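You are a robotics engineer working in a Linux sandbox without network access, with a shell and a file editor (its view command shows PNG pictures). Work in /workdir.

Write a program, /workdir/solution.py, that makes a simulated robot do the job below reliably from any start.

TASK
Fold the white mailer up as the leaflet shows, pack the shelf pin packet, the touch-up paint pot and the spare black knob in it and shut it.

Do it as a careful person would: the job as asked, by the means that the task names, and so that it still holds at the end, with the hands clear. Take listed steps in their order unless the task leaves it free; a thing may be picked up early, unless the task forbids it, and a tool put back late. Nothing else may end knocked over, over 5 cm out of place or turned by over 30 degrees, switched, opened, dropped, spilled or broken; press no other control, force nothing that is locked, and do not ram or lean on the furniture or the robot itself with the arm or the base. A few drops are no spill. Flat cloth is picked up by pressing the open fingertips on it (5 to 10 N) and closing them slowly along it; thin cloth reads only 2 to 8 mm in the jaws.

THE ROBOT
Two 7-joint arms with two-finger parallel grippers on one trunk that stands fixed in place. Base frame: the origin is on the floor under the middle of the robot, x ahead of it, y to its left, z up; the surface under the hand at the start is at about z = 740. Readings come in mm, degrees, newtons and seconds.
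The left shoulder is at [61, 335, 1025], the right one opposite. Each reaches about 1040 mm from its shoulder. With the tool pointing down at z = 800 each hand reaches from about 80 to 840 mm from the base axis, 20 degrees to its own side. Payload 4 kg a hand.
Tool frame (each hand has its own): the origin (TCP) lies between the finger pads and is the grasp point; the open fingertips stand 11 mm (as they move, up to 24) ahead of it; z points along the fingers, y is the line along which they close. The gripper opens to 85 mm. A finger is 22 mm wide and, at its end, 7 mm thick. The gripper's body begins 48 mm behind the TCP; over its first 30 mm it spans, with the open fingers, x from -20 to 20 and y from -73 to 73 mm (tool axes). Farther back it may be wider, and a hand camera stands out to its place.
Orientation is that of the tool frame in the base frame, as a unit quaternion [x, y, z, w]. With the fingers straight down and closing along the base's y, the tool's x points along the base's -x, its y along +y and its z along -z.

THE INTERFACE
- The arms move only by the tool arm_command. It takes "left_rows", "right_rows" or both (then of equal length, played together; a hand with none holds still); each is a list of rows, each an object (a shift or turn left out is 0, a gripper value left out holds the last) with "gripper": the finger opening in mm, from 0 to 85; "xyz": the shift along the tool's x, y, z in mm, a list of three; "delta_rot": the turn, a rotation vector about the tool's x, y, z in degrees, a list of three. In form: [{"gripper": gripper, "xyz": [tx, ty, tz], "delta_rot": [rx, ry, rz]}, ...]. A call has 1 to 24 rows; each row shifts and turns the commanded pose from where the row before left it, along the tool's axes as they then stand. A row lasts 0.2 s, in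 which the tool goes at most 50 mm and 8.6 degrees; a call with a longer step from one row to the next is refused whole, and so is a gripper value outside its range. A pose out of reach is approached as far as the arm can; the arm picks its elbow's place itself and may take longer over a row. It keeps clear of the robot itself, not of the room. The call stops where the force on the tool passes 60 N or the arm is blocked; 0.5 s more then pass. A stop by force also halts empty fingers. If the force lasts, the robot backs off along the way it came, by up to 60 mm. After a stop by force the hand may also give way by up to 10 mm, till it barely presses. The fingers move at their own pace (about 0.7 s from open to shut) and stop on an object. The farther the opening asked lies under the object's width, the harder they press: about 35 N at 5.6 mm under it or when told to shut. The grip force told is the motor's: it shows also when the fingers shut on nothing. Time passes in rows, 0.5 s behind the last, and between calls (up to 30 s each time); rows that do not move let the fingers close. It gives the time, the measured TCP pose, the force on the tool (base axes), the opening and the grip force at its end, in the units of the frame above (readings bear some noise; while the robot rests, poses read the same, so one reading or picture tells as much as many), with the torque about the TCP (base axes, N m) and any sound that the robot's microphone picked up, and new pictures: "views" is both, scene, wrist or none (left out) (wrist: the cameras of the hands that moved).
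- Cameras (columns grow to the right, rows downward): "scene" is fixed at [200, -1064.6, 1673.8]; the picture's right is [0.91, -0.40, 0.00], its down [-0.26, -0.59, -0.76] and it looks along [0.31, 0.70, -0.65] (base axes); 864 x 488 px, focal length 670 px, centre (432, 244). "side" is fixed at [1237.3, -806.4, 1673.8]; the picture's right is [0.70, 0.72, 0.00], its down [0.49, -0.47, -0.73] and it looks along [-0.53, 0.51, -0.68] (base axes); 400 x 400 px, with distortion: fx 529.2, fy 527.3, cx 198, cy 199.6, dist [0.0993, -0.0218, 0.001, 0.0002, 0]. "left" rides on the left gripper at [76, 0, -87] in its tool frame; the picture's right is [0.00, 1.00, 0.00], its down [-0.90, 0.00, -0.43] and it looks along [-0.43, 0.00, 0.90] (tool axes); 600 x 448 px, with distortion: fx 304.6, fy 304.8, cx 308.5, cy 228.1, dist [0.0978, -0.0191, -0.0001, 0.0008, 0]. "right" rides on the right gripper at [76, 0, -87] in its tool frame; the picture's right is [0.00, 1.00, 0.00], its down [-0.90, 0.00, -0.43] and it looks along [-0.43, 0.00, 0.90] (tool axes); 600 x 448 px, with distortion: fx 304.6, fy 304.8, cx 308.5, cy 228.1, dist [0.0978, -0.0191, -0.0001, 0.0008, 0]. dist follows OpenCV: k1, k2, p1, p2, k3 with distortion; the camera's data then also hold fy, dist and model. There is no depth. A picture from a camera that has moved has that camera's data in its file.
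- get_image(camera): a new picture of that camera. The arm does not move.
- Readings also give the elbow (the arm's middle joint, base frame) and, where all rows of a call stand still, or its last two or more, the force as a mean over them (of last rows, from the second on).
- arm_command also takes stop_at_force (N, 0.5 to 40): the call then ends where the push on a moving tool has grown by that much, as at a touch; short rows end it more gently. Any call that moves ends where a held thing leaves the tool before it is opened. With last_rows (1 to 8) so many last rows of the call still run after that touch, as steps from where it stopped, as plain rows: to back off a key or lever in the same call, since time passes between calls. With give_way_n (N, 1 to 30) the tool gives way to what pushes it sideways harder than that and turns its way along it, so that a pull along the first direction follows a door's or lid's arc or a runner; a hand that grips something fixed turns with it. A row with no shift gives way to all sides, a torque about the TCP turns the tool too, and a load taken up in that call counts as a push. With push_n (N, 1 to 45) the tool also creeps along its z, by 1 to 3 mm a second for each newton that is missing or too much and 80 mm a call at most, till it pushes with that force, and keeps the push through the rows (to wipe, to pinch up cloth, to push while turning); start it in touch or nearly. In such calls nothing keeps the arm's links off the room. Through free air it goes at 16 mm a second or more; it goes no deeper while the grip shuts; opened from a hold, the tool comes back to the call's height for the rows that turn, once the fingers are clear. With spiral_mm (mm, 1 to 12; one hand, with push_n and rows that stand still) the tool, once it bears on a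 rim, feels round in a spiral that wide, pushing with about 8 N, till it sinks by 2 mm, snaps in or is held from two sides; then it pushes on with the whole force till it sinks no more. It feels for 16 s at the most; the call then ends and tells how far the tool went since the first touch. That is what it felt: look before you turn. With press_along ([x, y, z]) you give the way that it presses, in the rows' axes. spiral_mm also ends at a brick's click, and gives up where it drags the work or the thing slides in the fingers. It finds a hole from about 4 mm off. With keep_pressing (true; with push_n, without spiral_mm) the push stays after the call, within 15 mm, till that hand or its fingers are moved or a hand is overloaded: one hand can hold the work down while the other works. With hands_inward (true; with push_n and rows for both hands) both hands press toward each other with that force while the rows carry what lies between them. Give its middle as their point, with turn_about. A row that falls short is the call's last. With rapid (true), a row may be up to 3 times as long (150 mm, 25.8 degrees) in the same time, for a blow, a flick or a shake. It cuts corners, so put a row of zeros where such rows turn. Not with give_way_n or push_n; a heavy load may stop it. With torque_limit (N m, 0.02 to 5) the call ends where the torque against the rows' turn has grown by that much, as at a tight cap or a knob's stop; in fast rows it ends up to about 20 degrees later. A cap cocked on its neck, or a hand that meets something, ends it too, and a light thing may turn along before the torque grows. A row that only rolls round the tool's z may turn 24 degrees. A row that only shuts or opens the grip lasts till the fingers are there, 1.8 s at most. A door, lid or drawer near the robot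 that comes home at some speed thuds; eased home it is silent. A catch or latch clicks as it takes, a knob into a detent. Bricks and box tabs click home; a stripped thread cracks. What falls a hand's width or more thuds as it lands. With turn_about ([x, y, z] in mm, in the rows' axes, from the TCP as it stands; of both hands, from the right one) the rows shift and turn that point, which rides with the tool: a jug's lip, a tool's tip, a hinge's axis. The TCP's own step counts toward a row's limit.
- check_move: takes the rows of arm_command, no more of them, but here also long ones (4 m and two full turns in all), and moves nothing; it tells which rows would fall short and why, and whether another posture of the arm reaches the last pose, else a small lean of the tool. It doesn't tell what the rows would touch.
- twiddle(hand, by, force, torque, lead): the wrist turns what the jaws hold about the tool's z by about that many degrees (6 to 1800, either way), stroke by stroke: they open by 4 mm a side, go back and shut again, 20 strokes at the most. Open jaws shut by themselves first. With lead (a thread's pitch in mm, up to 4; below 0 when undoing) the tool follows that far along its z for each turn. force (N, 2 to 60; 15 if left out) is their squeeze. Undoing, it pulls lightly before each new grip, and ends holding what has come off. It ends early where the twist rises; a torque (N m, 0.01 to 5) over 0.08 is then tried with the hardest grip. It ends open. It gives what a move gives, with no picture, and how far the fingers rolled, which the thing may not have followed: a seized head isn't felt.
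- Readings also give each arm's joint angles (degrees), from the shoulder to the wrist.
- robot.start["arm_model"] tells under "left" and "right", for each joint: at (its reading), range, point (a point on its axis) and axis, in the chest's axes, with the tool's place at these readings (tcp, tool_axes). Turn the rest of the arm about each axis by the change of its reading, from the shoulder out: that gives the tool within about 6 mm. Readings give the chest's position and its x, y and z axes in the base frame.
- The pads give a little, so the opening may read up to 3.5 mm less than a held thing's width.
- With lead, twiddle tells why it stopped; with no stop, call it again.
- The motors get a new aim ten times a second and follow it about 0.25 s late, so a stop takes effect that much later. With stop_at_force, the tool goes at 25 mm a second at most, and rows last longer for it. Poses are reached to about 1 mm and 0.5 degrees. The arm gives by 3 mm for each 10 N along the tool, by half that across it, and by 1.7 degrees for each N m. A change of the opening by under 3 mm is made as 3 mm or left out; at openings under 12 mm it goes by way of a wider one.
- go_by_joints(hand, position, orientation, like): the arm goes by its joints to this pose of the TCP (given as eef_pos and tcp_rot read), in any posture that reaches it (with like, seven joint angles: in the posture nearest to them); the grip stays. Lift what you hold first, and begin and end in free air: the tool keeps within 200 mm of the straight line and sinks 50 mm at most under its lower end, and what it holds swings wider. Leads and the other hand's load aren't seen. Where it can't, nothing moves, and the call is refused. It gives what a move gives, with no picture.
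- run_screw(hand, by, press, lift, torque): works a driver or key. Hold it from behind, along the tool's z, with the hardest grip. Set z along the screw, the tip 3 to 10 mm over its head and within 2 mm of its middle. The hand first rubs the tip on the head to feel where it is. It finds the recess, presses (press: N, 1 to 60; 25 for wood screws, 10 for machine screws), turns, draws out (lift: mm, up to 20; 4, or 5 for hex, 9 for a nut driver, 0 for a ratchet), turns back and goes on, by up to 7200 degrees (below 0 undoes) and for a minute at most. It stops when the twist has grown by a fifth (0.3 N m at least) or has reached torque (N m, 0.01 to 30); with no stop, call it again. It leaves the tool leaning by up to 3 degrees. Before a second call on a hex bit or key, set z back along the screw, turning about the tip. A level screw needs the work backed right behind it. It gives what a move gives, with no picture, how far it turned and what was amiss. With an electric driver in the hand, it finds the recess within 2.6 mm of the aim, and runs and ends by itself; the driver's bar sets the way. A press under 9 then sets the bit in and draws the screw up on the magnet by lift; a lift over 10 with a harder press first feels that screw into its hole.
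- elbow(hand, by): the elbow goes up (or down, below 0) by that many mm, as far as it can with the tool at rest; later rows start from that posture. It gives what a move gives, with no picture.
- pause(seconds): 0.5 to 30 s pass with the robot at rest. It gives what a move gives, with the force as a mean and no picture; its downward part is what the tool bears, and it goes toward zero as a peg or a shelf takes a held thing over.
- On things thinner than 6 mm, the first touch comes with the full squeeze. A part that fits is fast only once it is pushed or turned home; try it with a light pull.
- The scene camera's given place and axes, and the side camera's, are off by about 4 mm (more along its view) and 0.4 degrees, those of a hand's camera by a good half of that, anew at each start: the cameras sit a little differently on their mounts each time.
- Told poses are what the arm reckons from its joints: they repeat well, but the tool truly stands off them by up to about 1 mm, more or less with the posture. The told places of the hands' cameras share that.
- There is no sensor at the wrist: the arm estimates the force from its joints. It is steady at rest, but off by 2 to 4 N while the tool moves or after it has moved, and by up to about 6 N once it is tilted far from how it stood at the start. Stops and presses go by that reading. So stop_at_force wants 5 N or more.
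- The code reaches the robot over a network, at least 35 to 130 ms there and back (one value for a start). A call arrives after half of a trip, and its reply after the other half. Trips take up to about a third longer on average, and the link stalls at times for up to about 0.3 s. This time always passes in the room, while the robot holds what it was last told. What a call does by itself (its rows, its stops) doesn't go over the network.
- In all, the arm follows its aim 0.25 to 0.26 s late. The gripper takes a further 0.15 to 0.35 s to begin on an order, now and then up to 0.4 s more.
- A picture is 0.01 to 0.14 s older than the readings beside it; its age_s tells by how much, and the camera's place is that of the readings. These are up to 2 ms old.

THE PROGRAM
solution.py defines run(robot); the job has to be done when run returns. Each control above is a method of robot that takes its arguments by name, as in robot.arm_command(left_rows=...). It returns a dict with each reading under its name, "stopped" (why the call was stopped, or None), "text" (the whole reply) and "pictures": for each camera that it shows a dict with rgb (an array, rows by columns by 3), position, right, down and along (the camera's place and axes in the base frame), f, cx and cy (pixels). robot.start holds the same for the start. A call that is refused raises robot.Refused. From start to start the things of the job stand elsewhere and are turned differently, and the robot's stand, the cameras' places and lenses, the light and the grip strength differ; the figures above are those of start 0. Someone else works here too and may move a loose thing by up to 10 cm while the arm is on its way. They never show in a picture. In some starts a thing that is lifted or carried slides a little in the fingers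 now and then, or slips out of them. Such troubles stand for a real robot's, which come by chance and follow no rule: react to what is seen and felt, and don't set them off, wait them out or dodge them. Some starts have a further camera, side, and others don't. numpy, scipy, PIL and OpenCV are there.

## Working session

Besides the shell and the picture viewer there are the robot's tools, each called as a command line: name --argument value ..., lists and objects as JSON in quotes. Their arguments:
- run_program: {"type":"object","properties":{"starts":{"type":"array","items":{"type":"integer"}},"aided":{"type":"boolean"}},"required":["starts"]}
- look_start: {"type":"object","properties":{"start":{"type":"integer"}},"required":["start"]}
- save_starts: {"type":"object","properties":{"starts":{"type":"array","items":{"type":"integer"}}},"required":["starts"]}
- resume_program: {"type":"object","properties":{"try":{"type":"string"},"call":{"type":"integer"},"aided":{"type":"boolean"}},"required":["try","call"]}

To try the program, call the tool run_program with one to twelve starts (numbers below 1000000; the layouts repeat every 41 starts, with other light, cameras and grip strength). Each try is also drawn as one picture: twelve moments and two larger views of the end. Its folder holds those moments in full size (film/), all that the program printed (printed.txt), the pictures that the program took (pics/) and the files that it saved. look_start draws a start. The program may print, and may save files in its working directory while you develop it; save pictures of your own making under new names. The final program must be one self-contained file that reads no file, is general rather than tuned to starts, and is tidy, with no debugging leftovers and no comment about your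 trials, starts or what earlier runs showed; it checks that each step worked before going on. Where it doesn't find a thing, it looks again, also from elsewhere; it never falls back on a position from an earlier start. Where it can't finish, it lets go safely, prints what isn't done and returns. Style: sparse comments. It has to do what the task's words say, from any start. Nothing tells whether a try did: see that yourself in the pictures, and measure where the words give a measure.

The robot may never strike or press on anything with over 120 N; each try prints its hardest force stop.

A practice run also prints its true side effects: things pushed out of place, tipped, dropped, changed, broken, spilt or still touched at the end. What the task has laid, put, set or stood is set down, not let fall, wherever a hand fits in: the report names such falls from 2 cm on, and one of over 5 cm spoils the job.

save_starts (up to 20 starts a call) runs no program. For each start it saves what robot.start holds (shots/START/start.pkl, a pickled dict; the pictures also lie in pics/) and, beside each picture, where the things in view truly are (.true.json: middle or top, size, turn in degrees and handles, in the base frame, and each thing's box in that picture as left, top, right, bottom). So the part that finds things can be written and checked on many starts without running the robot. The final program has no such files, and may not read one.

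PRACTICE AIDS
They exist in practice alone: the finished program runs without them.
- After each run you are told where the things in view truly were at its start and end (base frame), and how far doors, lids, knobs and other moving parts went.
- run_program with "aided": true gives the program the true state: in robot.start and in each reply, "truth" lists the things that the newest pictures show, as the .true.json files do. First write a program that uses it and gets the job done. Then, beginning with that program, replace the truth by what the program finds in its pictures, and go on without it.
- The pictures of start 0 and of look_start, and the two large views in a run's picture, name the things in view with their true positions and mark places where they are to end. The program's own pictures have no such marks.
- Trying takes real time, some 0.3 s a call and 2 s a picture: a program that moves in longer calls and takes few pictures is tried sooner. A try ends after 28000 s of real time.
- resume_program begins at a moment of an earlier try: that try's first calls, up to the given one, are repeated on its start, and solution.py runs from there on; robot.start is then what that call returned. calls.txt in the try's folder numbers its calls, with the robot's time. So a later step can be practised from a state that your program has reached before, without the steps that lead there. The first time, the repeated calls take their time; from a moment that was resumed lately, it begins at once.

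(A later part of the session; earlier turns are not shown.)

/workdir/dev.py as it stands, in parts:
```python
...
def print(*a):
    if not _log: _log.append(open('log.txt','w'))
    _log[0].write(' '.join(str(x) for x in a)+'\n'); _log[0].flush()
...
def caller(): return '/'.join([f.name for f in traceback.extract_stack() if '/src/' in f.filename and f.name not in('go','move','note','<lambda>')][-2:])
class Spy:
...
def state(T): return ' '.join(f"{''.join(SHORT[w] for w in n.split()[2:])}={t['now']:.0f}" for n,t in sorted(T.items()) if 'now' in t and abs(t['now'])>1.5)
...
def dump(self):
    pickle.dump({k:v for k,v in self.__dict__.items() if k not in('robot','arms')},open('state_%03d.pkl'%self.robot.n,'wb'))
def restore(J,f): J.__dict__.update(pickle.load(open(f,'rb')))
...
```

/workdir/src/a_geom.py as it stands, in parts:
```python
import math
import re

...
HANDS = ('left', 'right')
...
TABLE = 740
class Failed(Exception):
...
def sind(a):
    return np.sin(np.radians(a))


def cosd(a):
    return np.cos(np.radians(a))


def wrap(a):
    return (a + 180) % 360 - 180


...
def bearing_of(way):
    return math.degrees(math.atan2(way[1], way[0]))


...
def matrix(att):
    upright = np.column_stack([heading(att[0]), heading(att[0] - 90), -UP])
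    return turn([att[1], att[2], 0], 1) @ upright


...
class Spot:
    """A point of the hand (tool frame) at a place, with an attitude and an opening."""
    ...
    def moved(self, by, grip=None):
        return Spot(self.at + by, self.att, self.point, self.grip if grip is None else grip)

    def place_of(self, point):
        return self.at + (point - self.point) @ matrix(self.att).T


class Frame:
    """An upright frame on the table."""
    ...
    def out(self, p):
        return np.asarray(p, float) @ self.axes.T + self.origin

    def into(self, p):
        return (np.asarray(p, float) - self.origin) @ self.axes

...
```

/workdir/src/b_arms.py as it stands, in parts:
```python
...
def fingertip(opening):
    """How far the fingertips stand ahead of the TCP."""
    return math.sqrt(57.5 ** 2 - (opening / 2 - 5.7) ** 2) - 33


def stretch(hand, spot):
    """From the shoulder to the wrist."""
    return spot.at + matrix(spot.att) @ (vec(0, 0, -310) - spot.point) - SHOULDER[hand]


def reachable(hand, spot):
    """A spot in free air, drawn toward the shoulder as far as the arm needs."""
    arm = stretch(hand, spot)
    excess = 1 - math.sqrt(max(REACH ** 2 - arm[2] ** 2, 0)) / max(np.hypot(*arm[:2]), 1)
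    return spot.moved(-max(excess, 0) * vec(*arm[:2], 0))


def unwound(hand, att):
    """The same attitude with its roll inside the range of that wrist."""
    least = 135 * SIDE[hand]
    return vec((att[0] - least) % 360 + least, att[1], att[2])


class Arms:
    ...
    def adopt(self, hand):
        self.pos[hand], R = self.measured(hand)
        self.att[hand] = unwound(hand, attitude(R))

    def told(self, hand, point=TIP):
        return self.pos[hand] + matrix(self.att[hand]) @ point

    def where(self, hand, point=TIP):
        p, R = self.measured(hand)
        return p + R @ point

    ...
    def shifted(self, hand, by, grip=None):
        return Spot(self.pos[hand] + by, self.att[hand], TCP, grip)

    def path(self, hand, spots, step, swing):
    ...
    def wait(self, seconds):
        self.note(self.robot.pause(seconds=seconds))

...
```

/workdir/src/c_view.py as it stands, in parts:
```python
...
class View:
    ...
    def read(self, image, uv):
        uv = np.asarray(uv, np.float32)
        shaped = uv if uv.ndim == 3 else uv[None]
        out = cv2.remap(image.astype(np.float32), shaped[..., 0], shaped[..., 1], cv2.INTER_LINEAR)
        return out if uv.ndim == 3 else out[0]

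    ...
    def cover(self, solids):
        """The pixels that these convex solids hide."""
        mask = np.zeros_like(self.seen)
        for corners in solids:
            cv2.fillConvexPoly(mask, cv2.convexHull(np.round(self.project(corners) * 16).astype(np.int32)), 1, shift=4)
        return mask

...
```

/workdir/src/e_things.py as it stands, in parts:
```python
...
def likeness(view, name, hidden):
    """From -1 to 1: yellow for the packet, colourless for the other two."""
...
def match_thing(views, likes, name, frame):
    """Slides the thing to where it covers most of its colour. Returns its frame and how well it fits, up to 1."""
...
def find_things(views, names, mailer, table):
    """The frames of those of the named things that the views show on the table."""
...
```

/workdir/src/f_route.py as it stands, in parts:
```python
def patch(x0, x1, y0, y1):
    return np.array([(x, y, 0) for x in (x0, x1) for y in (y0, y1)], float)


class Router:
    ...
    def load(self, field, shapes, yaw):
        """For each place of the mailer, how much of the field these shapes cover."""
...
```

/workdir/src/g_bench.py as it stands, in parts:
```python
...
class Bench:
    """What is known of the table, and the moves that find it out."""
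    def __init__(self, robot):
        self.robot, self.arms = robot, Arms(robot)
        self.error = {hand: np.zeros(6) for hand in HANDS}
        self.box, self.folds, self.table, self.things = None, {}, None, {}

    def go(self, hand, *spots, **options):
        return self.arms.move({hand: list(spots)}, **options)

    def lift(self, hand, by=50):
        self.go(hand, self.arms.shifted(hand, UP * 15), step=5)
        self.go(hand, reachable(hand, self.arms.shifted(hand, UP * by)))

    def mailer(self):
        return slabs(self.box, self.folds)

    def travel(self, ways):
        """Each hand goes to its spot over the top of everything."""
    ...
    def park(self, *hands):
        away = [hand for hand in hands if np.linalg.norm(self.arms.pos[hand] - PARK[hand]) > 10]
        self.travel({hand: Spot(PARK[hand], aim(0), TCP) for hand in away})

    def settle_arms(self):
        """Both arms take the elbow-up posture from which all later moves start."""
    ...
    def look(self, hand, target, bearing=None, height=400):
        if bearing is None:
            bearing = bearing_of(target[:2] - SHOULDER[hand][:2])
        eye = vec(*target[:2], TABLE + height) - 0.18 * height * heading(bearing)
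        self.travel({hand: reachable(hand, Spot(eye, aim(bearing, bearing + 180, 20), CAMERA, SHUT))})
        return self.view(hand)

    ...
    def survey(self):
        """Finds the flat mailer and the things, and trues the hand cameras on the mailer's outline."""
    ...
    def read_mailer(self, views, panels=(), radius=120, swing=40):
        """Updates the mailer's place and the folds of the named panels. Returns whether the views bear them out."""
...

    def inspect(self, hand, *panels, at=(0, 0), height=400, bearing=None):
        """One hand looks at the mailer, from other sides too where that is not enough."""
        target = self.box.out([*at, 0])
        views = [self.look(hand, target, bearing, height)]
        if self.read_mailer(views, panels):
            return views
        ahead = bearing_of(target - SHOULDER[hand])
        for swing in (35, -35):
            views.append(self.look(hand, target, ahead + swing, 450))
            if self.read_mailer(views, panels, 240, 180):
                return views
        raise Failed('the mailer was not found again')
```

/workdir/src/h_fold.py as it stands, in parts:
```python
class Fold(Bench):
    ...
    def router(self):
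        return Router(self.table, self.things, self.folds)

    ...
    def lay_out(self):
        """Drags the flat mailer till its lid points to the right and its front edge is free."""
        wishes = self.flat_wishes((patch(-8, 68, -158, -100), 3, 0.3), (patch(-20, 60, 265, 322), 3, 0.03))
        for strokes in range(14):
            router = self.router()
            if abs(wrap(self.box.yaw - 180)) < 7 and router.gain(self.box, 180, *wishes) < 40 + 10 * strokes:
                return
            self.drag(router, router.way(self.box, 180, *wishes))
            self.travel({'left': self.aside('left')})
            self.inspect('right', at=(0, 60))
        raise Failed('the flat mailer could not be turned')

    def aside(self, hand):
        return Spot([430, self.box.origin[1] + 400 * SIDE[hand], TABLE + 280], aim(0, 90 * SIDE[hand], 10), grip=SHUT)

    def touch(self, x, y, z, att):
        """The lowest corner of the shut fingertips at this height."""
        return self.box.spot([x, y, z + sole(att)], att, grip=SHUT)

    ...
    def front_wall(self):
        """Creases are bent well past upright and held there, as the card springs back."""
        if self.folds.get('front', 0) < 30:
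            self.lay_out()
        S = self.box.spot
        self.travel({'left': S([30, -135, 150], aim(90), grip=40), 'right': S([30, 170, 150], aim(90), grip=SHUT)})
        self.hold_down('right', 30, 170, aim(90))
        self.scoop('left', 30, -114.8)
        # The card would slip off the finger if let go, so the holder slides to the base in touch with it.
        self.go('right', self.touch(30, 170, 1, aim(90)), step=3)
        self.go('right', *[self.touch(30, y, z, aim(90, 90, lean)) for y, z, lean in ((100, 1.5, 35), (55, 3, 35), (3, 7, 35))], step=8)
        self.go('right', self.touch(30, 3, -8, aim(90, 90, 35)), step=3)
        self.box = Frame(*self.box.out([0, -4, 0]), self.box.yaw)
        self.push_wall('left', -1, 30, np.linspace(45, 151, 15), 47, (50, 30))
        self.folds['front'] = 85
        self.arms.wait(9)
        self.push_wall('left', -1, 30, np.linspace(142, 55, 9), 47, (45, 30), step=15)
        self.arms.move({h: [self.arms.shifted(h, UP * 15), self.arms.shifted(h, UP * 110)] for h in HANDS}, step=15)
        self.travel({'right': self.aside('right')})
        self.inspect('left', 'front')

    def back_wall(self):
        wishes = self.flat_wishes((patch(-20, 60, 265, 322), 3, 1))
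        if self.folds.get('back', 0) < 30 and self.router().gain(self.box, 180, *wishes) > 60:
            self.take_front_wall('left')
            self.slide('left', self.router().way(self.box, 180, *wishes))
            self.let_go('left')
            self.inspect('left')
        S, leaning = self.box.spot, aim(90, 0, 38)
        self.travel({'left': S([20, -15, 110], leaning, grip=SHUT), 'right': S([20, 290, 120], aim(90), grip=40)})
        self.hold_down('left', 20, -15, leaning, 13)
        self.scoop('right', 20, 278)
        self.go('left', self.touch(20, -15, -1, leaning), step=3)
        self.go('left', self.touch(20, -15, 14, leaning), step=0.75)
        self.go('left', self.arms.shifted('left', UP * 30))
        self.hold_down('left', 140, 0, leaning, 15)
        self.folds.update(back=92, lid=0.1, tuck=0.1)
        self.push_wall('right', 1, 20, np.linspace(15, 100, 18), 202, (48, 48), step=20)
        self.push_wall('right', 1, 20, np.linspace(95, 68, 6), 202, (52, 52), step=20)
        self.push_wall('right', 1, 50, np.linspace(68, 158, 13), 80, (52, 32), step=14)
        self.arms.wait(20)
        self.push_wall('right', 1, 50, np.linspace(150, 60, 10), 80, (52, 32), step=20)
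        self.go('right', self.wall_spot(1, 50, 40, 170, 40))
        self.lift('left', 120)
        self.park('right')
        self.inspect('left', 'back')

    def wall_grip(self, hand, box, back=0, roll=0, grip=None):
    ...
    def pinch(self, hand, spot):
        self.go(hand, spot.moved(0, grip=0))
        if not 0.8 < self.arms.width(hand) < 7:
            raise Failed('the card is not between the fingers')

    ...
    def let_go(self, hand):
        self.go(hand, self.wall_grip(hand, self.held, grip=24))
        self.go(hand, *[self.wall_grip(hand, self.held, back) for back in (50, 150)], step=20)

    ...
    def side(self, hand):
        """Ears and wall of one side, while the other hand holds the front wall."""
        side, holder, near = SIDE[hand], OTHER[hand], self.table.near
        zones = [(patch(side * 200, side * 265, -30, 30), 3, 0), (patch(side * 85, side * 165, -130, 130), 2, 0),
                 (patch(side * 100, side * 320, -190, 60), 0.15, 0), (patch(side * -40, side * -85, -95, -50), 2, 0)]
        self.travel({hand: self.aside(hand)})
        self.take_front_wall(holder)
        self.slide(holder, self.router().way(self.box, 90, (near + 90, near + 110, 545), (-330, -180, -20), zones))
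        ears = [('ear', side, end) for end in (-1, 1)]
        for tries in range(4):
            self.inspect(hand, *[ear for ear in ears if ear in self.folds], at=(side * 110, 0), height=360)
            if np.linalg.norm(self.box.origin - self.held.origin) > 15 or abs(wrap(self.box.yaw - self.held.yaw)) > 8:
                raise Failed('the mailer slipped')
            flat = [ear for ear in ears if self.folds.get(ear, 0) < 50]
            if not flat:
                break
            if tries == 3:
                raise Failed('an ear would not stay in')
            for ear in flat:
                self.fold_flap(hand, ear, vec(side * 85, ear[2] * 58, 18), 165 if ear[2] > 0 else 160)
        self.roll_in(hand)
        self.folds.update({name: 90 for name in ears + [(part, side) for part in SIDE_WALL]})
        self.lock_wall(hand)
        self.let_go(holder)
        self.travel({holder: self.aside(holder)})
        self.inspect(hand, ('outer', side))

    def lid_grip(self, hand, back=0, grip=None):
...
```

View /workdir/tmp/m.png

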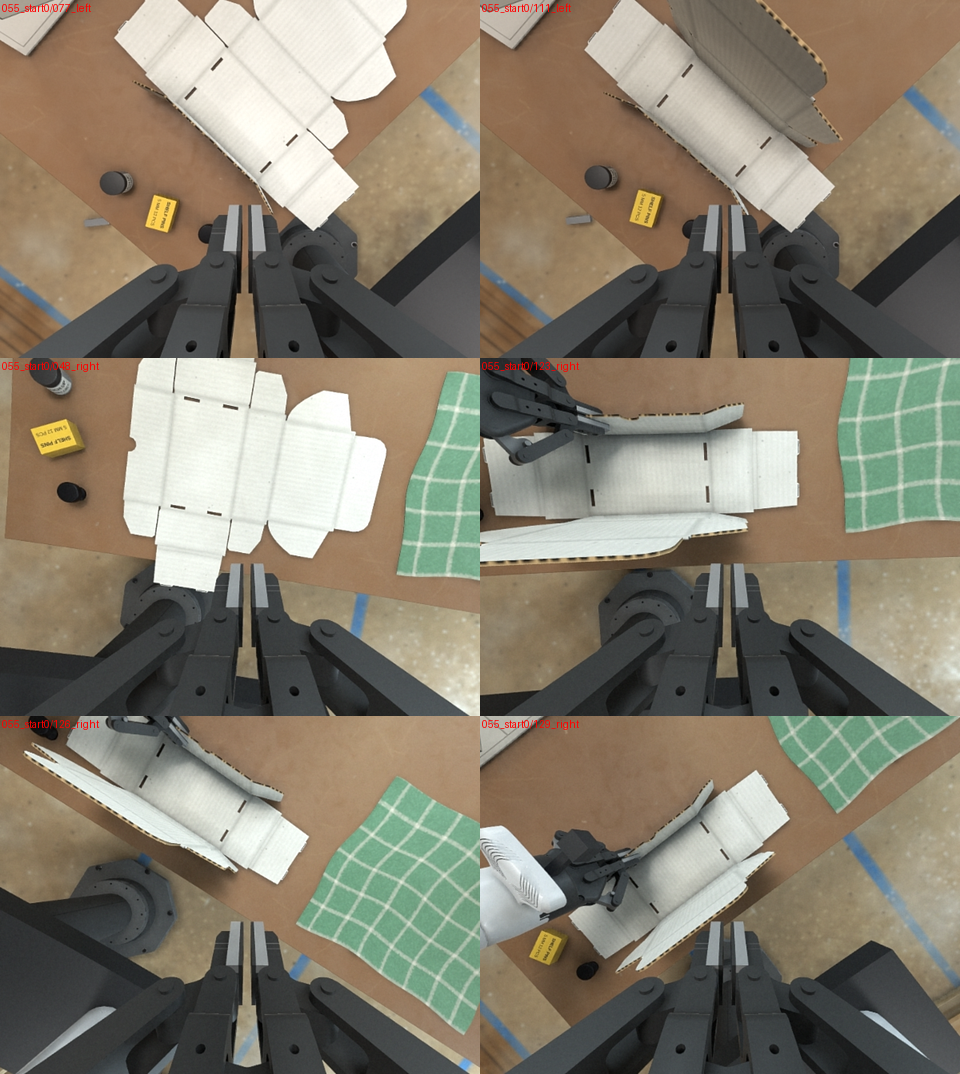

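```bash
cd /workdir && ls shots | wc -l && cat > tmp/t7.py <<'EOF'
import json,glob,numpy as np
rows=[]
for d in sorted(glob.glob('shots/*'),key=lambda s:int(s.split('/')[1])):
    T={}
    for f in glob.glob(d+'/pics/*.true.json')+glob.glob(d+'/*.true.json'):
        t=json.load(open(f)); t=t['things'] if isinstance(t,dict) else t
        for x in t: T[x['name']]=x
    o=[]
    for n in ('shelf pin packet','touch-up paint pot','spare black knob'):
        if n in T:
            c=T[n]['centre']; o.append('%4.0f,%4.0f d%3.0f'%(c[0],c[1],np.hypot(c[0]-61,c[1]-335)))
        else: o.append(' '*14)
    m=T.get('white mailer')
    print(d[6:].rjust(2),' | '.join(o),'|',m and (m['centre'][:2],m['yaw']))
EOF
python tmp/t7.py
```

```text
31
 0  543,  25 d573 |  624,  34 d638 |  468,  -2 d528 | ([521.0, -255.0], -112.0)
 1  486,  66 d503 |  388,  43 d438 |  555,  51 d570 | ([550.0, -132.0], 165.0)
 2  538,  90 d536 |  400,  88 d419 |  443,  25 d492 | ([562.0, -134.0], -174.0)
 3  611,  51 d619 |  421,  49 d460 |  428, -17 d509 | ([547.0, -239.0], -148.0)
 4  557,  98 d550 |  454,  49 d486 |  519,  27 d552 | ([540.0, -238.0], -75.0)
 5  417, 128 d412 |  665,  72 d659 |  578, 119 d560 | ([496.0, -158.0], -85.0)
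 6  526, 176 d491 |  442, 155 d421 |  522,  96 d519 | ([552.0, -84.0], 173.0)
 7  599,  99 d587 |  482,  98 d483 |  714,  56 d710 | ([517.0, -157.0], -66.0)
 8  665, 178 d624 |  465, 183 d432 |  742, 176 d699 | ([659.0, -74.0], 146.0)
 9  715, 117 d689 |  397, 147 d385 |  460,  99 d464 | ([491.0, -149.0], -42.0)
10  664,  83 d654 |  491, 134 d475 |  757, 144 d722 | ([553.0, -133.0], -87.0)
11  713, 190 d668 |  641, 102 d625 |  583, 137 d558 | ([497.0, -114.0], -82.0)
12  476, 164 d449 |  380, 191 d350 |  709, 188 d664 | ([473.0, -111.0], -79.0)
13  444, -66 d555 |  678,  30 d688 |  499,  14 d543 | ([539.0, -255.0], -150.0)
14  672,  40 d678 |  540,  87 d539 |  471, 123 d462 | ([483.0, -175.0], -66.0)
15  481, 112 d476 |  748, 147 d712 |  582, 145 d555 | ([604.0, -167.0], -22.0)
16  487, 152 d464 |  735,  50 d732 |  630, 142 d601 | ([492.0, -115.0], -99.0)
17  455, 154 d434 |  424,  92 d437 |  631, 155 d598 | ([612.0, -30.0], -180.0)
18  654, 114 d633 |  441, 112 d441 |  588,  77 d587 | ([561.0, -133.0], -61.0)
19  701,  44 d703 |  486,  65 d504 |  503,  11 d548 | ([569.0, -239.0], -166.0)
20  500, 121 d488 |  619, 157 d586 |  429,  75 d451 | ([535.0, -126.0], 156.0)
21  572, 147 d544 |  666, 126 d640 |  473,  82 d483 | ([522.0, -139.0], 66.0)
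22  567,  62 d575 |  443,  77 d461 |  685, -21 d718 | ([536.0, -253.0], 42.0)
23  682,  26 d694 |  382,  34 d440 |  600,   1 d634 | ([514.0, -261.0], -92.0)
24  449,  45 d484 |  431, 115 d430 |  605, 122 d584 | ([579.0, -117.0], -139.0)
25  547, 129 d528 |  580, 201 d536 |  631, 109 d613 | ([516.0, -168.0], -85.0)
26  749,  85 d732 |  448, 144 d432 |  517, 142 d495 | ([592.0, -58.0], 155.0)
27  658, 115 d636 |  490, 136 d473 |  584,  87 d579 | ([521.0, -154.0], -93.0)
28  391,  90 d411 |  574,  28 d598 |  414,   6 d483 | ([577.0, -229.0], 157.0)
29  659, 163 d622 |  411, 229 d366 |  523, 223 d475 | ([491.0, -42.0], -84.0)
30  595, 147 d566 |  428, 121 d425 |  788,  84 d769 | ([572.0, -114.0], -72.0)
```

```bash
cd /workdir && cat > src/i_pack.py <<'EOF'


# How each thing is held: the hand's lean, the height of the hold, its depth on the pads, and its place in the box.
HOLDS = {PACKET: (25, 11.5, 5, (0, 23)), POT: (12, 20, 8, (-23, -21)), KNOB: (12, 20, 8, (25, -21))}


def hand_points(opening):
    """Points on the outside of the hand (tool frame)."""
    half = opening / 2
    sections = [(0, -11, 11, half + 11), (22, -11, 11, half + 13), (48, -18, 18, half + 32), (89, -20, 20, 75),
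                (107, -55, 100, 45), (145, -55, 100, 45), (230, -50, 50, 50)]
    return np.array([(x, y, fingertip(opening) - back) for back, low, high, wide in sections
                     for x in np.linspace(low, high, 4) for y in np.linspace(-wide, wide, 7)])


class Hold:
    """A way for the left hand to hold a thing."""

    def __init__(self, name, width, lean):
        self.name, self.width, self.lean = name, width, lean
        self.opening = width + 24

    def spot(self, place, bearing, up=0, grip=None):
        _, height, depth, _ = HOLDS[self.name]
        return Spot(place + (height + up) * UP, aim(bearing, bearing, self.lean), vec(0, 0, fingertip(self.width) - depth), grip)


class Pack(Fold):
    load = None

    def turn_box(self):
        """Turns the box by its lid till its front faces the things."""
        near = self.table.near
        wishes = (near + 110, near + 130, 600), (-330, -120, -70), [(patch(-150, 150, -140, 60), 1, 0)]
        frames = self.router().way(self.box, 180, *wishes)

        def at(frame, z=158, grip=None):
            return frame.spot([0, 57.5, z], aim(180), TIP, grip)

        self.travel({'left': self.aside('left')})
        self.travel({'right': at(self.box, 270, 50)})
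        self.go('right', at(self.box, 240))
        self.go('right', at(self.box), step=15)
        self.pinch('right', at(self.box))
        self.box = frames[-1]
        self.go('right', *map(at, frames), step=15, swing=5, carrying=True)
        self.go('right', at(self.box, grip=24))
        self.go('right', at(self.box, 260), step=20)
        self.park('right')

    def outside(self):
        return [name for name in SOLIDS if name not in self.packed]

    def seek(self, name):
        """Looks where the thing was last seen, then farther round."""
        places = [self.things[name].origin] if name in self.things else []
        views = []
        for place, height in [(p, 330) for p in places] + [(vec(x, y), 450) for y in (120, -120) for x in (500, 720)]:
            views.append(self.look('left', place, None, height))
            found = find_things(views[-2:], self.outside(), self.mailer(), self.table)
            self.things.update(found)
            if name in found:
                return
        raise Failed(f'the {name} was not found')

    def room(self, hold, place, bearing):
        """How far the hand keeps from the box, the leaflet and the other things, and from the end of its reach."""
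        spot = hold.spot(place, bearing)
        points = spot.place_of(hand_points(hold.opening))
        x, y, z = self.box.into(points).T
        gaps = [np.max([abs(x) - 92, abs(y) - 62, z - np.where(y > -5, 230, 65)], 0), self.table.at(self.table.standing, points)]
        for other in self.outside():
            if other != hold.name and other in self.things:
                gaps.append(np.maximum(np.hypot(*(points - self.things[other].origin).T[:2]) - RADIUS[other], z - 32))
        arm = np.linalg.norm(stretch('left', spot))
        return min(np.min(gaps), REACH + 22 - arm, arm - 270)

    def choose_hold(self, name):
        """The roomiest hold; a thing too far off for the usual lean gets a flatter one."""
        frame = self.things[name]
        if name == PACKET:
            ways = [(frame.yaw + 90 * k, (36, 52)[k % 2]) for k in range(4)]
        else:
            ways = [(bearing, 2 * RADIUS[name]) for bearing in range(0, 360, 15)]

        def merit(option):
            hold, bearing = option
            roll = unwound('left', aim(bearing))[0]
            return min(self.room(hold, frame.origin, bearing), 20) - 0.01 * abs(roll - 450) - 0.6 * (hold.lean - HOLDS[name][0])

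        return max(((Hold(name, width, lean), bearing) for bearing, width in ways for lean in (HOLDS[name][0], 38)), key=merit)

    def hover(self, name):
        """Brings the open hand over the thing, and follows it if it has been moved."""
        for _ in range(4):
            self.seek(name)
            for _ in range(3):
                (hold, bearing), last = self.choose_hold(name), self.things[name]
                self.travel({'left': hold.spot(last.origin, bearing, 70, hold.opening)})
                view = self.view('left')
                frame, quality = match_thing([view], [likeness(view, name, view.cover(self.mailer()))], name, last)
                if quality < 0.55:
                    break
                self.things[name] = frame
                swing = wrap(4 * (frame.yaw - last.yaw)) / 4
                if np.linalg.norm(frame.origin - last.origin) < 8 and abs(swing) < 10:
                    return hold, bearing + swing
        raise Failed(f'the {name} did not stay in view')

    def pick(self, name):
        hold, bearing = self.hover(name)
        place = self.things[name].origin
        self.go('left', hold.spot(place, bearing, 36))
        if self.go('left', hold.spot(place, bearing), step=5, stop_at_force=14):
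            raise Failed(f'the fingers landed on something beside the {name}')
        self.go('left', hold.spot(place, bearing, grip=hold.width - 8))
        if self.arms.width('left') < hold.width - 6.5:
            self.go('left', hold.spot(place, bearing, grip=0))
        if self.arms.width('left') < 15:
            raise Failed(f'the {name} is not between the fingers')
        self.load = hold, place, bearing
        self.go('left', hold.spot(place, bearing, 15), hold.spot(place, bearing, 36), step=8, carrying=True)

    def set_down(self, place, bearing, up):
        """Carries the load at this height to a place, lowers it and lets go."""
        hold, width = self.load[0], self.arms.width('left')
        self.go('left', hold.spot(place, bearing, up), step=20, swing=6, carrying=True)
        self.go('left', hold.spot(place, bearing, -1), step=5, stop_at_force=10, carrying=True)
        self.load = None
        self.go('left', self.arms.shifted('left', 0, width + 10))
        self.go('left', self.arms.shifted('left', UP * 25), self.arms.shifted('left', UP * 90), step=12)

    def stow(self, name):
        self.pick(name)
        hold, place, bearing = self.load
        if hold.lean != HOLDS[name][0]:
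            nearer = [place + (SHOULDER['left'] - place) * (1, 1, 0) * 0.2 + 30 * k * EY for k in (0, -1, 1, -2, 2, -3, 3)]
            place = max(nearer, key=lambda p: min(self.room(hold, p, bearing), 30, self.table.at(self.table.inside, [p])[0] - 20))
            self.things[name] = Frame(*place, 0)
            self.set_down(place, bearing, 36)
            return self.stow(name)
        porch, front = self.box.out([0, -125, 0]), self.box.yaw - 90
        self.go('left', hold.spot(porch, bearing, 36), hold.spot(porch, bearing, 76), hold.spot(porch, front, 76),
                step=20, swing=6, carrying=True)
        self.set_down(self.box.out([*HOLDS[name][3], 3]), front, 73)
        self.go('left', hold.spot(porch, front, 130))
EOF
cat > src/j_shut.py <<'EOF'


def on_tuck(lid, tuck, along, off=0):
    """Y and Z of a point on the tuck flap, at these folds of lid and flap."""
    return (56.5 - 109.6 * sind(lid) - along * sind(lid + tuck) + off * cosd(lid + tuck),
            60.6 + 109.6 * cosd(lid) + along * cosd(lid + tuck) + off * sind(lid + tuck))


class Shut(Pack):
    def backstop(self):
        """The open right hand pushes the box square and within the left hand's reach, and stays against its back."""
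        x, y, _ = self.box.origin
        end = Frame(x, max(-80, 392 - math.sqrt(635 ** 2 - (x - 61) ** 2), y + 10), TABLE, 180)
        start, att, point = Frame(x, y, TABLE, 180), aim(90, 90, 42), vec(-11, 0, fingertip(76))
        self.travel({'right': start.spot([0, 190, 240], att, point, 76), 'left': self.aside('left')})
        self.go('right', start.spot([0, 90, 42], att, point))
        self.go('right', end.spot([0, 58, 42], att, point), step=8)
        self.box = end

    def crease_tuck(self):
        def at(tuck, along=14, grip=None):
            return self.box.spot([0, *on_tuck(0, tuck, along)], aim(180, 270, tuck), TIP, grip)

        self.travel({'left': at(0, 95, 50)})
        self.go('left', at(0), step=10)
        self.pinch('left', at(0))
        self.go('left', *[at(tuck) for tuck in np.linspace(0, 80, 17)], carrying=True)
        self.folds['tuck'] = 44
        self.arms.wait(7)
        self.go('left', at(62), at(44), carrying=True)
        self.go('left', at(44, grip=30))
        self.go('left', at(44, 90), step=15)

    def tuck_in(self):
        """One finger draws the lid down by its flap, steers the flap behind the front wall and presses it home."""
        S, opening = self.box.spot, 58
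        att, point = aim(180, 270, 6), vec(0, -opening / 2, fingertip(opening))

        def at(lid, tuck, along, clear=0):
            y, z = on_tuck(lid, tuck, along, 1.5 + max(0, 7.5 * cosd(lid + tuck - 6)) + clear)
            return S([0, y + np.interp(tuck, [50, 110], [0, 8]), z], att, point, opening)

        self.go('left', at(0, 44, 100), at(0, 20, 75), at(0, 44, 46, 20))
        self.folds.update(lid=90, tuck=90)
        self.go('left', *[at(*stage) for stage in ((0, 44, 46), (15, 48, 46), (30, 52, 46), (42, 56, 46), (52, 60, 46))], step=6)
        self.go('left', *[at(*stage) for stage in ((52, 75, 42), (53, 95, 39), (55, 103, 38), (57, 110, 37), (62, 109, 34),
                                                   (69, 107, 28), (75, 103, 22))], step=4)
        self.go('left', S([0, -50, 63], att, point), S([0, -57, 63], att, point), step=3)
        self.lift('left', 40)
        self.go('left', S([0, -40, 110], aim(180), grip=SHUT))
        self.go('left', S([0, -40, 57], aim(180)), step=5)
        self.arms.wait(3)
        self.lift('left', 100)

    def shut(self):
        self.backstop()
        if self.folds['tuck'] < 25:
            self.crease_tuck()
        self.tuck_in()
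        self.go('right', self.arms.shifted('right', -30 * EY), self.arms.shifted('right', vec(0, -90, 90)), step=15)
        self.park('right')
EOF
```

```text
(no output)
```

```bash
cd /workdir && python - <<'EOF'
s=open('src/h_fold.py').read()
s=s.replace('''        self.travel({'right': self.aside('right')})
        self.inspect('left', 'front')
''','')
s=s.replace('''        self.lift('left', 120)
        self.park('right')
        self.inspect('left', 'back')
''','''        self.lift('left', 120)
''')
s=s.replace('''        self.let_go(holder)
        self.travel({holder: self.aside(holder)})
        self.inspect(hand, ('outer', side))
''','''        self.let_go(holder)
''')
s=s.replace('''        self.travel({holder: self.aside(holder)})
        self.inspect(hand, name, at=(0, -40))
''','')
s=s.replace('''            self.travel({'left': self.aside('left')})
            self.inspect('right', at=(0, 60))
''','''            self.inspect('right', at=(0, 60))
''')
s=s.replace("        self.folds['front'] = 85\n","        self.folds.update({'front': 88, ('ear', 1, -1): -16, ('ear', -1, -1): -16})\n")
s=s.replace("        self.folds.update(back=92, lid=0.1, tuck=0.1)\n","        self.folds.update({'back': 87, ('ear', 1, 1): -14, ('ear', -1, 1): -14})\n")
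s=s.replace("self.inspect(hand, *[ear for ear in ears if ear in self.folds], at=(side * 110, 0), height=360)","self.inspect(hand, *ears, at=(side * 150, 0), held=True)")
s=s.replace("            self.inspect('left')\n","            self.inspect('right', at=(0, 110))\n")
i=s.index("    def aside("); j=s.index("    def touch(")
aside=s[i:j]; s=s[:i]+s[j:]
open('src/h_fold.py','w').write(s)
s=open('src/g_bench.py').read()
i=s.index("    def inspect(")
s=s[:i]+aside+'''    def inspect(self, hand, *panels, at=(0, 0), height=400, held=False):
        """One hand looks at the mailer, from other sides too where that is not enough."""
        if not held:
            self.travel({OTHER[hand]: self.aside(OTHER[hand])})
        views = [self.look(hand, self.box.out([*at, 0]), 0, height)]
        if self.read_mailer(views, panels):
            return views
        ahead = bearing_of(self.box.origin - SHOULDER[hand])
        for swing in (35, -35):
            views.append(self.look(hand, self.box.origin, ahead + swing, 450))
            if self.read_mailer(views, panels, 240, 180):
                return views
        raise Failed('the mailer was not found again')
'''
s=s.replace("self.box, self.folds, self.table, self.things = None, {}, None, {}","self.box, self.table, self.things, self.packed = None, None, {}, set()\n        self.folds = dict.fromkeys(PANELS, 0)")
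open('src/g_bench.py','w').write(s)
EOF
sed -i "s/self.folds.get('front', 0)/self.folds['front']/; s/self.folds.get('back', 0)/self.folds['back']/; s/self.folds.get(ear, 0)/self.folds[ear]/" src/h_fold.py
cat > src/k_job.py <<'EOF'


class Job(Shut):
    def retreat(self):
        """Puts back what is carried, lets go of the card and takes both hands away."""
        for hand in HANDS:
            self.arms.adopt(hand)
        if self.load and self.arms.width('left') > 15:
            _, place, bearing = self.load
            self.lift('left', 30)
            self.set_down(place, bearing, 76)
        self.load = None
        for hand in HANDS:
            if self.arms.told(hand)[2] < TABLE + 240:
                self.go(hand, self.arms.shifted(hand, 0, min(self.arms.width(hand) + 14, 85)))
                self.go(hand, reachable(hand, self.arms.shifted(hand, -90 * matrix(self.arms.att[hand])[:, 2])), step=15)
        self.park(*HANDS)

    def stands(self, hand, panel, least, at):
        self.inspect(hand, panel, at=at)
        return self.folds[panel] >= least

    def is_packed(self, name):
        self.inspect('left', at=(0, -60), height=330)
        self.packed.add(name)
        return True

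    def steps(self):
        """What is to be done, the action, and its check."""
        yield 'raise the front wall', self.front_wall, partial(self.stands, 'right', 'front', 72, (0, 110))
        yield 'raise the back wall', self.back_wall, partial(self.stands, 'left', 'back', 78, (0, -110))
        for hand in ('right', 'left'):
            yield f'lock the side wall on the {hand}', partial(self.side, hand), partial(
                self.stands, hand, ('outer', SIDE[hand]), 80, (SIDE[hand] * 130, 0))
        for hand in ('left', 'right'):
            yield f'fold the lid wing on the {hand}', partial(self.wing, hand), partial(
                self.stands, hand, ('wing', SIDE[hand]), 80, (SIDE[hand] * 130, -20))
        yield 'turn the box', self.turn_box, lambda: self.inspect('left', at=(0, -60), height=330) and abs(wrap(self.box.yaw - 180)) < 15
        for name in SOLIDS:
            yield f'pack the {name}', partial(self.stow, name), partial(self.is_packed, name)
        yield 'shut the lid', self.shut, partial(self.stands, 'left', 'lid', 82, (0, -120))

    def achieve(self, action, check):
        for _ in range(4):
            try:
                action()
            except (Failed, self.robot.Refused) as trouble:
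                print('Trying again:', trouble)
                self.retreat()
            if check():
                return
        raise Failed('it did not hold')
EOF
sed -i 's/^import re$/import re\nfrom functools import partial/' src/a_geom.py
cat >> dev.py <<'EOF'
TN={'front':'front wall','back':'back wall','lid':'lid','tuck':'tuck flap'}
for _s,_n in((1,'right'),(-1,'left')):
    TN.update({('outer',_s):_n+' outer wall',('top',_s):_n+' wall top',('inner',_s):_n+' inner wall',('wing',_s):_n+' lid wing',('ear',_s,-1):_n+' front ear',('ear',_s,1):_n+' back ear'})
def true_folds(T): return {k:T['white mailer '+n]['now'] for k,n in TN.items() if 'white mailer '+n in T}
def oracle():
    def _o(self,views,panels=(),*a,**k):
        R=self.robot; R.get_image(camera='scene'); T=R.T; m=T['white mailer']
        keep(self,views,panels)
        self.box=Frame(*m['centre'][:2],TABLE,m['yaw']); self.folds.update({k:v for k,v in true_folds(T).items() if k in panels or k=='back'})
        print('#%d'%R.n,caller().split('/')[0],m['centre'][:2],m['yaw'],state(T)); dump(self)
        return True
    Bench.read_mailer=_o
def keep(self,views,panels):
    import copy
    V=[copy.copy(v) for v in views]
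    for v in V: v.rgb=v.rgb.astype(np.float16); v.pale=None
    pickle.dump(dict(views=V,box=self.box,folds=dict(self.folds),panels=panels,T=dict(self.robot.T),table=self.table,things=self.things,packed=self.packed),open('read_%03d.pkl'%self.robot.n,'wb'))
def drive(robot,first=0,state=None,last=99,tries=None):
    robot=Spy(robot); J=Job(robot)
    try:
        if state: restore(J,'/workdir/runs/'+state+'.pkl'); robot.n=int(state[-3:])
        else: J.settle_arms(); J.survey()
        for k,(what,action,check) in enumerate(J.steps()):
            if first<=k<=last:
                if tries==1:
                    action()
                    if not check(): print('CHECK FAILED',k,what); return
                else: J.achieve(action,check)
        J.park(*HANDS); print('DONE',robot.n)
    except Exception: print(traceback.format_exc()[-600:])
EOF
sed -i "s/    if self.robot.n: pickle.dump((views,self.box.*$/    keep(self,views,panels)/" dev.py
cat > solution.py <<'EOF'
import sys; sys.path.insert(0,'/workdir')
import dev
def run(robot):
    dev.oracle(); dev.drive(robot,tries=1)
EOF
python -c "import dev"
```

```text
(no output)
```

run_program --starts '[0,7]' --aided true

```text
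start 0: the program ran to its end; ended at 400 s after 161 calls; force stops 0; side effects: none; picture: runs/056_start0/film.png
truly, at the start (base frame, mm): white mailer middle [521.0, -255.0, 741.0], turned -112.0 degrees; shelf pin packet middle [543.0, 25.0, 750.0], turned 117.0 degrees; white mailer inside top [525.0, -257.0, 743.0], turned -112.0 degrees; touch-up paint pot middle [624.0, 34.0, 755.0], turned -65.0 degrees; spare black knob middle [468.0, -2.0, 752.0], turned -15.0 degrees; white mailer right front ear middle [401.0, -325.0, 741.0], turned to -0.0 degrees (shut 90.0, open 0.0); white mailer right outer wall middle [476.0, -364.0, 741.0], turned to -0.0 degrees (shut 90.0, open 0.0); white mailer right wall top middle [464.0, -395.0, 741.0], turned to 0.0 degrees (shut 90.0, open 0.0); white mailer right inner wall middle [451.0, -425.0, 741.0], turned to 0.0 degrees (shut 90.0, open 0.0); white mailer front wall middle [442.0, -223.0, 741.0], turned to 0.0 degrees (shut 90.0, open 0.0); white mailer right back ear middle [557.0, -389.0, 741.0], turned to 0.0 degrees (shut 90.0, open 0.0); white mailer left front ear middle [484.0, -121.0, 741.0], turned to -0.0 degrees (shut 90.0, open 0.0); white mailer back wall middle [601.0, -288.0, 741.0], turned to -0.0 degrees (shut 90.0, open 0.0); white mailer left inner wall middle [590.0, -86.0, 741.0], turned to 0.0 degrees (shut 90.0, open 0.0); white mailer left wall top middle [578.0, -116.0, 741.0], turned to 0.0 degrees (shut 90.0, open 0.0); white mailer right lid wing middle [642.0, -412.0, 741.0], turned to 0.0 degrees (shut 90.0, open 0.0)
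truly, at the end (base frame, mm): white mailer middle [520.0, -245.0, 741.0], turned 90.0 degrees; shelf pin packet middle [543.0, 25.0, 750.0], turned 117.0 degrees; white mailer inside top [516.0, -245.0, 743.0], turned 90.0 degrees; touch-up paint pot middle [624.0, 34.0, 755.0], turned -65.0 degrees; spare black knob middle [468.0, -2.0, 752.0], turned -15.0 degrees; white mailer tuck flap middle [407.0, -245.0, 924.0], turned to -34.7 degrees (shut 90.0, open 0.0); white mailer left lid wing middle [439.0, -344.0, 854.0], turned to 0.7 degrees (shut 90.0, open 0.0); white mailer lid middle [439.0, -245.0, 853.0], turned to -0.2 degrees (shut 90.0, open 0.0); white mailer left inner wall middle [520.0, -388.0, 788.0], turned to 62.4 degrees (shut 90.0, open 0.0); white mailer left back ear middle [482.0, -330.0, 774.0], turned to 88.8 degrees (shut 90.0, open 0.0); white mailer right lid wing middle [439.0, -146.0, 854.0], turned to 0.9 degrees (shut 90.0, open 0.0); white mailer back wall middle [457.0, -245.0, 770.0], turned to 77.5 degrees (shut 90.0, open 0.0); white mailer left wall top middle [520.0, -393.0, 758.0], turned to 28.0 degrees (shut 90.0, open 0.0); white mailer left front ear middle [552.0, -330.0, 770.0], turned to 88.9 degrees (shut 90.0, open 0.0); white mailer left outer wall middle [520.0, -362.0, 749.0], turned to 13.9 degrees (shut 90.0, open 0.0); white mailer front wall middle [577.0, -245.0, 771.0], turned to 88.6 degrees (shut 90.0, open 0.0)
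truly, parts that move: white mailer right front ear turns from 90 (shut) to 0 (open) degrees: -0 at the start, -37.1 to 1.4 on the way, -18 at the end; white mailer right outer wall turns from 90 (shut) to 0 (open) degrees: -0 at the start, -0.3 to 4.4 on the way, 0.6 at the end; white mailer right wall top turns from 90 (shut) to 0 (open) degrees: 0 at the start, -0.7 to 1.8 on the way, 1.1 at the end; white mailer right inner wall turns from 90 (shut) to 0 (open) degrees: 0 at the start, -0.1 to 1.4 on the way, 1.4 at the end; white mailer front wall turns from 90 (shut) to 0 (open) degrees: 0 at the start, 0 to 149 on the way, 88.6 at the end; white mailer right back ear turns from 90 (shut) to 0 (open) degrees: 0 at the start, -20.9 to 0.8 on the way, -8.5 at the end; white mailer left front ear turns from 90 (shut) to 0 (open) degrees: -0 at the start, -37.1 to 159.8 on the way, 88.9 at the end; white mailer back wall turns from 90 (shut) to 0 (open) degrees: -0 at the start, -0.2 to 145.2 on the way, 77.5 at the end

start 7: the program ran to its end; ended at 419 s after 175 calls; force stops 0; side effects: none; picture: runs/056_start7/film.png
truly, at the start (base frame, mm): white mailer middle [517.0, -157.0, 741.0], turned -66.0 degrees; shelf pin packet middle [599.0, 99.0, 750.0], turned -136.0 degrees; white mailer inside top [521.0, -156.0, 743.0], turned -66.0 degrees; touch-up paint pot middle [482.0, 98.0, 755.0], turned -117.0 degrees; spare black knob middle [714.0, 56.0, 752.0], turned -31.0 degrees; white mailer right wall top middle [578.0, -295.0, 741.0], turned to 0.0 degrees (shut 90.0, open 0.0); white mailer right inner wall middle [591.0, -325.0, 741.0], turned to 0.0 degrees (shut 90.0, open 0.0); white mailer right outer wall middle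 [565.0, -265.0, 741.0], turned to -0.0 degrees (shut 90.0, open 0.0); white mailer right front ear middle [484.0, -292.0, 741.0], turned to -0.0 degrees (shut 90.0, open 0.0); white mailer right back ear middle [639.0, -224.0, 741.0], turned to 0.0 degrees (shut 90.0, open 0.0); white mailer front wall middle [439.0, -192.0, 741.0], turned to 0.0 degrees (shut 90.0, open 0.0); white mailer left inner wall middle [444.0, 10.0, 741.0], turned to 0.0 degrees (shut 90.0, open 0.0); white mailer left back ear middle [551.0, -23.0, 741.0], turned to 0.0 degrees (shut 90.0, open 0.0); white mailer left wall top middle [457.0, -19.0, 741.0], turned to 0.0 degrees (shut 90.0, open 0.0); white mailer back wall middle [596.0, -123.0, 741.0], turned to -0.0 degrees (shut 90.0, open 0.0); white mailer left lid wing middle [635.0, 2.0, 741.0], turned to 0.0 degrees (shut 90.0, open 0.0)
truly, at the end (base frame, mm): white mailer middle [504.0, -161.0, 741.0], turned 90.0 degrees; shelf pin packet middle [599.0, 99.0, 750.0], turned -136.0 degrees; white mailer inside top [500.0, -161.0, 743.0], turned 90.0 degrees; touch-up paint pot middle [482.0, 98.0, 755.0], turned -117.0 degrees; spare black knob middle [714.0, 56.0, 752.0], turned -31.0 degrees; white mailer tuck flap middle [422.0, -162.0, 934.0], turned to 0.8 degrees (shut 90.0, open 0.0); white mailer left lid wing middle [432.0, -260.0, 855.0], turned to 7.8 degrees (shut 90.0, open 0.0); white mailer lid middle [429.0, -162.0, 854.0], turned to 8.5 degrees (shut 90.0, open 0.0); white mailer left inner wall middle [505.0, -294.0, 786.0], turned to 56.6 degrees (shut 90.0, open 0.0); white mailer left back ear middle [466.0, -247.0, 775.0], turned to 89.5 degrees (shut 90.0, open 0.0); white mailer right lid wing middle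 [429.0, -63.0, 854.0], turned to 0.3 degrees (shut 90.0, open 0.0); white mailer left wall top middle [505.0, -309.0, 758.0], turned to 52.1 degrees (shut 90.0, open 0.0); white mailer back wall middle [441.0, -162.0, 770.0], turned to 76.3 degrees (shut 90.0, open 0.0); white mailer left front ear middle [536.0, -247.0, 770.0], turned to 87.2 degrees (shut 90.0, open 0.0); white mailer left outer wall middle [505.0, -279.0, 748.0], turned to 13.4 degrees (shut 90.0, open 0.0); white mailer front wall middle [561.0, -161.0, 771.0], turned to 89.4 degrees (shut 90.0, open 0.0)
truly, parts that move: white mailer right wall top turns from 90 (shut) to 0 (open) degrees: 0 at the start, -0.3 to 2.1 on the way, 1.1 at the end; white mailer right inner wall turns from 90 (shut) to 0 (open) degrees: 0 at the start, 0 to 0.6 on the way, 0.4 at the end; white mailer right outer wall turns from 90 (shut) to 0 (open) degrees: -0 at the start, -0.3 to 4.8 on the way, 0.4 at the end; white mailer right front ear turns from 90 (shut) to 0 (open) degrees: -0 at the start, -42.3 to 0.2 on the way, -21.3 at the end; white mailer right back ear turns from 90 (shut) to 0 (open) degrees: 0 at the start, -45.1 to 0.4 on the way, -22.8 at the end; white mailer front wall turns from 90 (shut) to 0 (open) degrees: 0 at the start, 0 to 150.3 on the way, 89.4 at the end; white mailer left inner wall turns from 90 (shut) to 0 (open) degrees: 0 at the start, 0 to 109.2 on the way, 56.6 at the end; white mailer left back ear turns from 90 (shut) to 0 (open) degrees: 0 at the start, -45.1 to 154.1 on the way, 89.5 at the end
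```

```bash
cd /workdir && ./L 2; ./L 1
```

```text
#15 survey near 384 521,-255,-112 q0.99 | err [ 0.1  0.2 -0.5] 
    {'shelf pin packet': array([544.,  26.]), 'paint pot': array([624.,  34.]), 'black knob': array([468.,  -0.])}
   lag #19 drag/back_off left [ 2.8  0.3 -5.2] 3 [  30   61  -14   59    4   39 -127]
   lag #19 drag/back_off right [ 0.5  0.1 -5.2] 1 [-38  41 -33 118  -5  18 -72]
#24 lay_out [533.0, -204.0] -157.0 
#34 lay_out [562.0, -187.0] 179.0 
   lag #47 front_wall right [ 1.8 -3.  13.8] 37 [-34  60 -46 101   8  32 -91]
#58 stands [565.0, -175.0] 179.0 fw=88 Rfe=-18
#88 stands [569.0, -142.0] -175.0 bw=85 fw=88 Rbe=-9 Rfe=-18 tuck=-35
#100 side [520.0, -246.0] 90.0 bw=78 fw=90 Lfe=-18 Rbe=-8 Rfe=-18 tuck=-35
#118 side [520.0, -245.0] 90.0 bw=77 fw=90 Lbe=91 Lfe=95 Rbe=-8 Rfe=-18 tuck=-35
   lag #135 press/back_off right [  0.1   0.2 -36.5] 2 [-28  45 -45 101  40  51 -35]
   lag #144 press/back_off right [  0.2   0.4 -41.9] 1 [-28  44 -44 105  40  48 -36]
   lag #153 press/back_off right [ -0.3  -0.4 -44.5] 1 [-25  47 -42  96  39  52 -32]
#161 stands [520.0, -245.0] 90.0 bw=78 fw=89 Lbe=89 Lfe=89 Liw=62 Low=14 Lwt=28 Rbe=-8 Rfe=-18 tuck=-35
CHECK FAILED 2 lock the side wall on the right
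#15 survey near 380 516,-158,-66 q0.97 | err [-0.5 -1.  -0.4] 
    {'shelf pin packet': array([598.,  98.]), 'paint pot': array([482.,  96.]), 'black knob': array([716.,  57.])}
#25 lay_out [523.0, -155.0] -106.0 
#36 lay_out [501.0, -127.0] -154.0 
#46 lay_out [534.0, -116.0] -180.0 
   lag #56 front_wall right [ 0.8 -1.7 13.7] 34 [ -28   60  -48  106   13   24 -103]
#65 stands [534.0, -102.0] -180.0 fw=89 Rfe=-22
#77 back_wall [548.0, -116.0] -180.0 fw=89 Rfe=-22
   lag #93 back_wall/push_wall right [ 0.5 -5.1 12.1] 33 [ -23   53  -46  106    7   27 -103]
#103 stands [552.0, -105.0] -180.0 bw=92 fw=85 lid=10 Rbe=-23 Rfe=-21
#114 side [506.0, -163.0] 90.0 bw=87 fw=90 Lfe=-21 lid=10 Rbe=-23 Rfe=-21
#132 side [505.0, -163.0] 90.0 bw=82 fw=90 Lbe=91 Lfe=95 lid=12 Rbe=-23 Rfe=-21
   lag #143 side/lock_wall right [1.4 2.5 3.6] 2 [-18  50 -46 103  48  48 -51]
   lag #158 press/back_off right [ -0.3  -0.6 -37.1] 1 [-20  44 -47 107  42  49 -49]
   lag #167 press/back_off right [  0.2   0.1 -43.3] 1 [-17  48 -45  98  42  52 -45]
#175 stands [504.0, -161.0] 90.0 bw=76 fw=89 Lbe=90 Lfe=87 Liw=57 Llidwing=8 Low=13 Lwt=52 lid=8 Rbe=-23 Rfe=-21
CHECK FAILED 2 lock the side wall on the right
```

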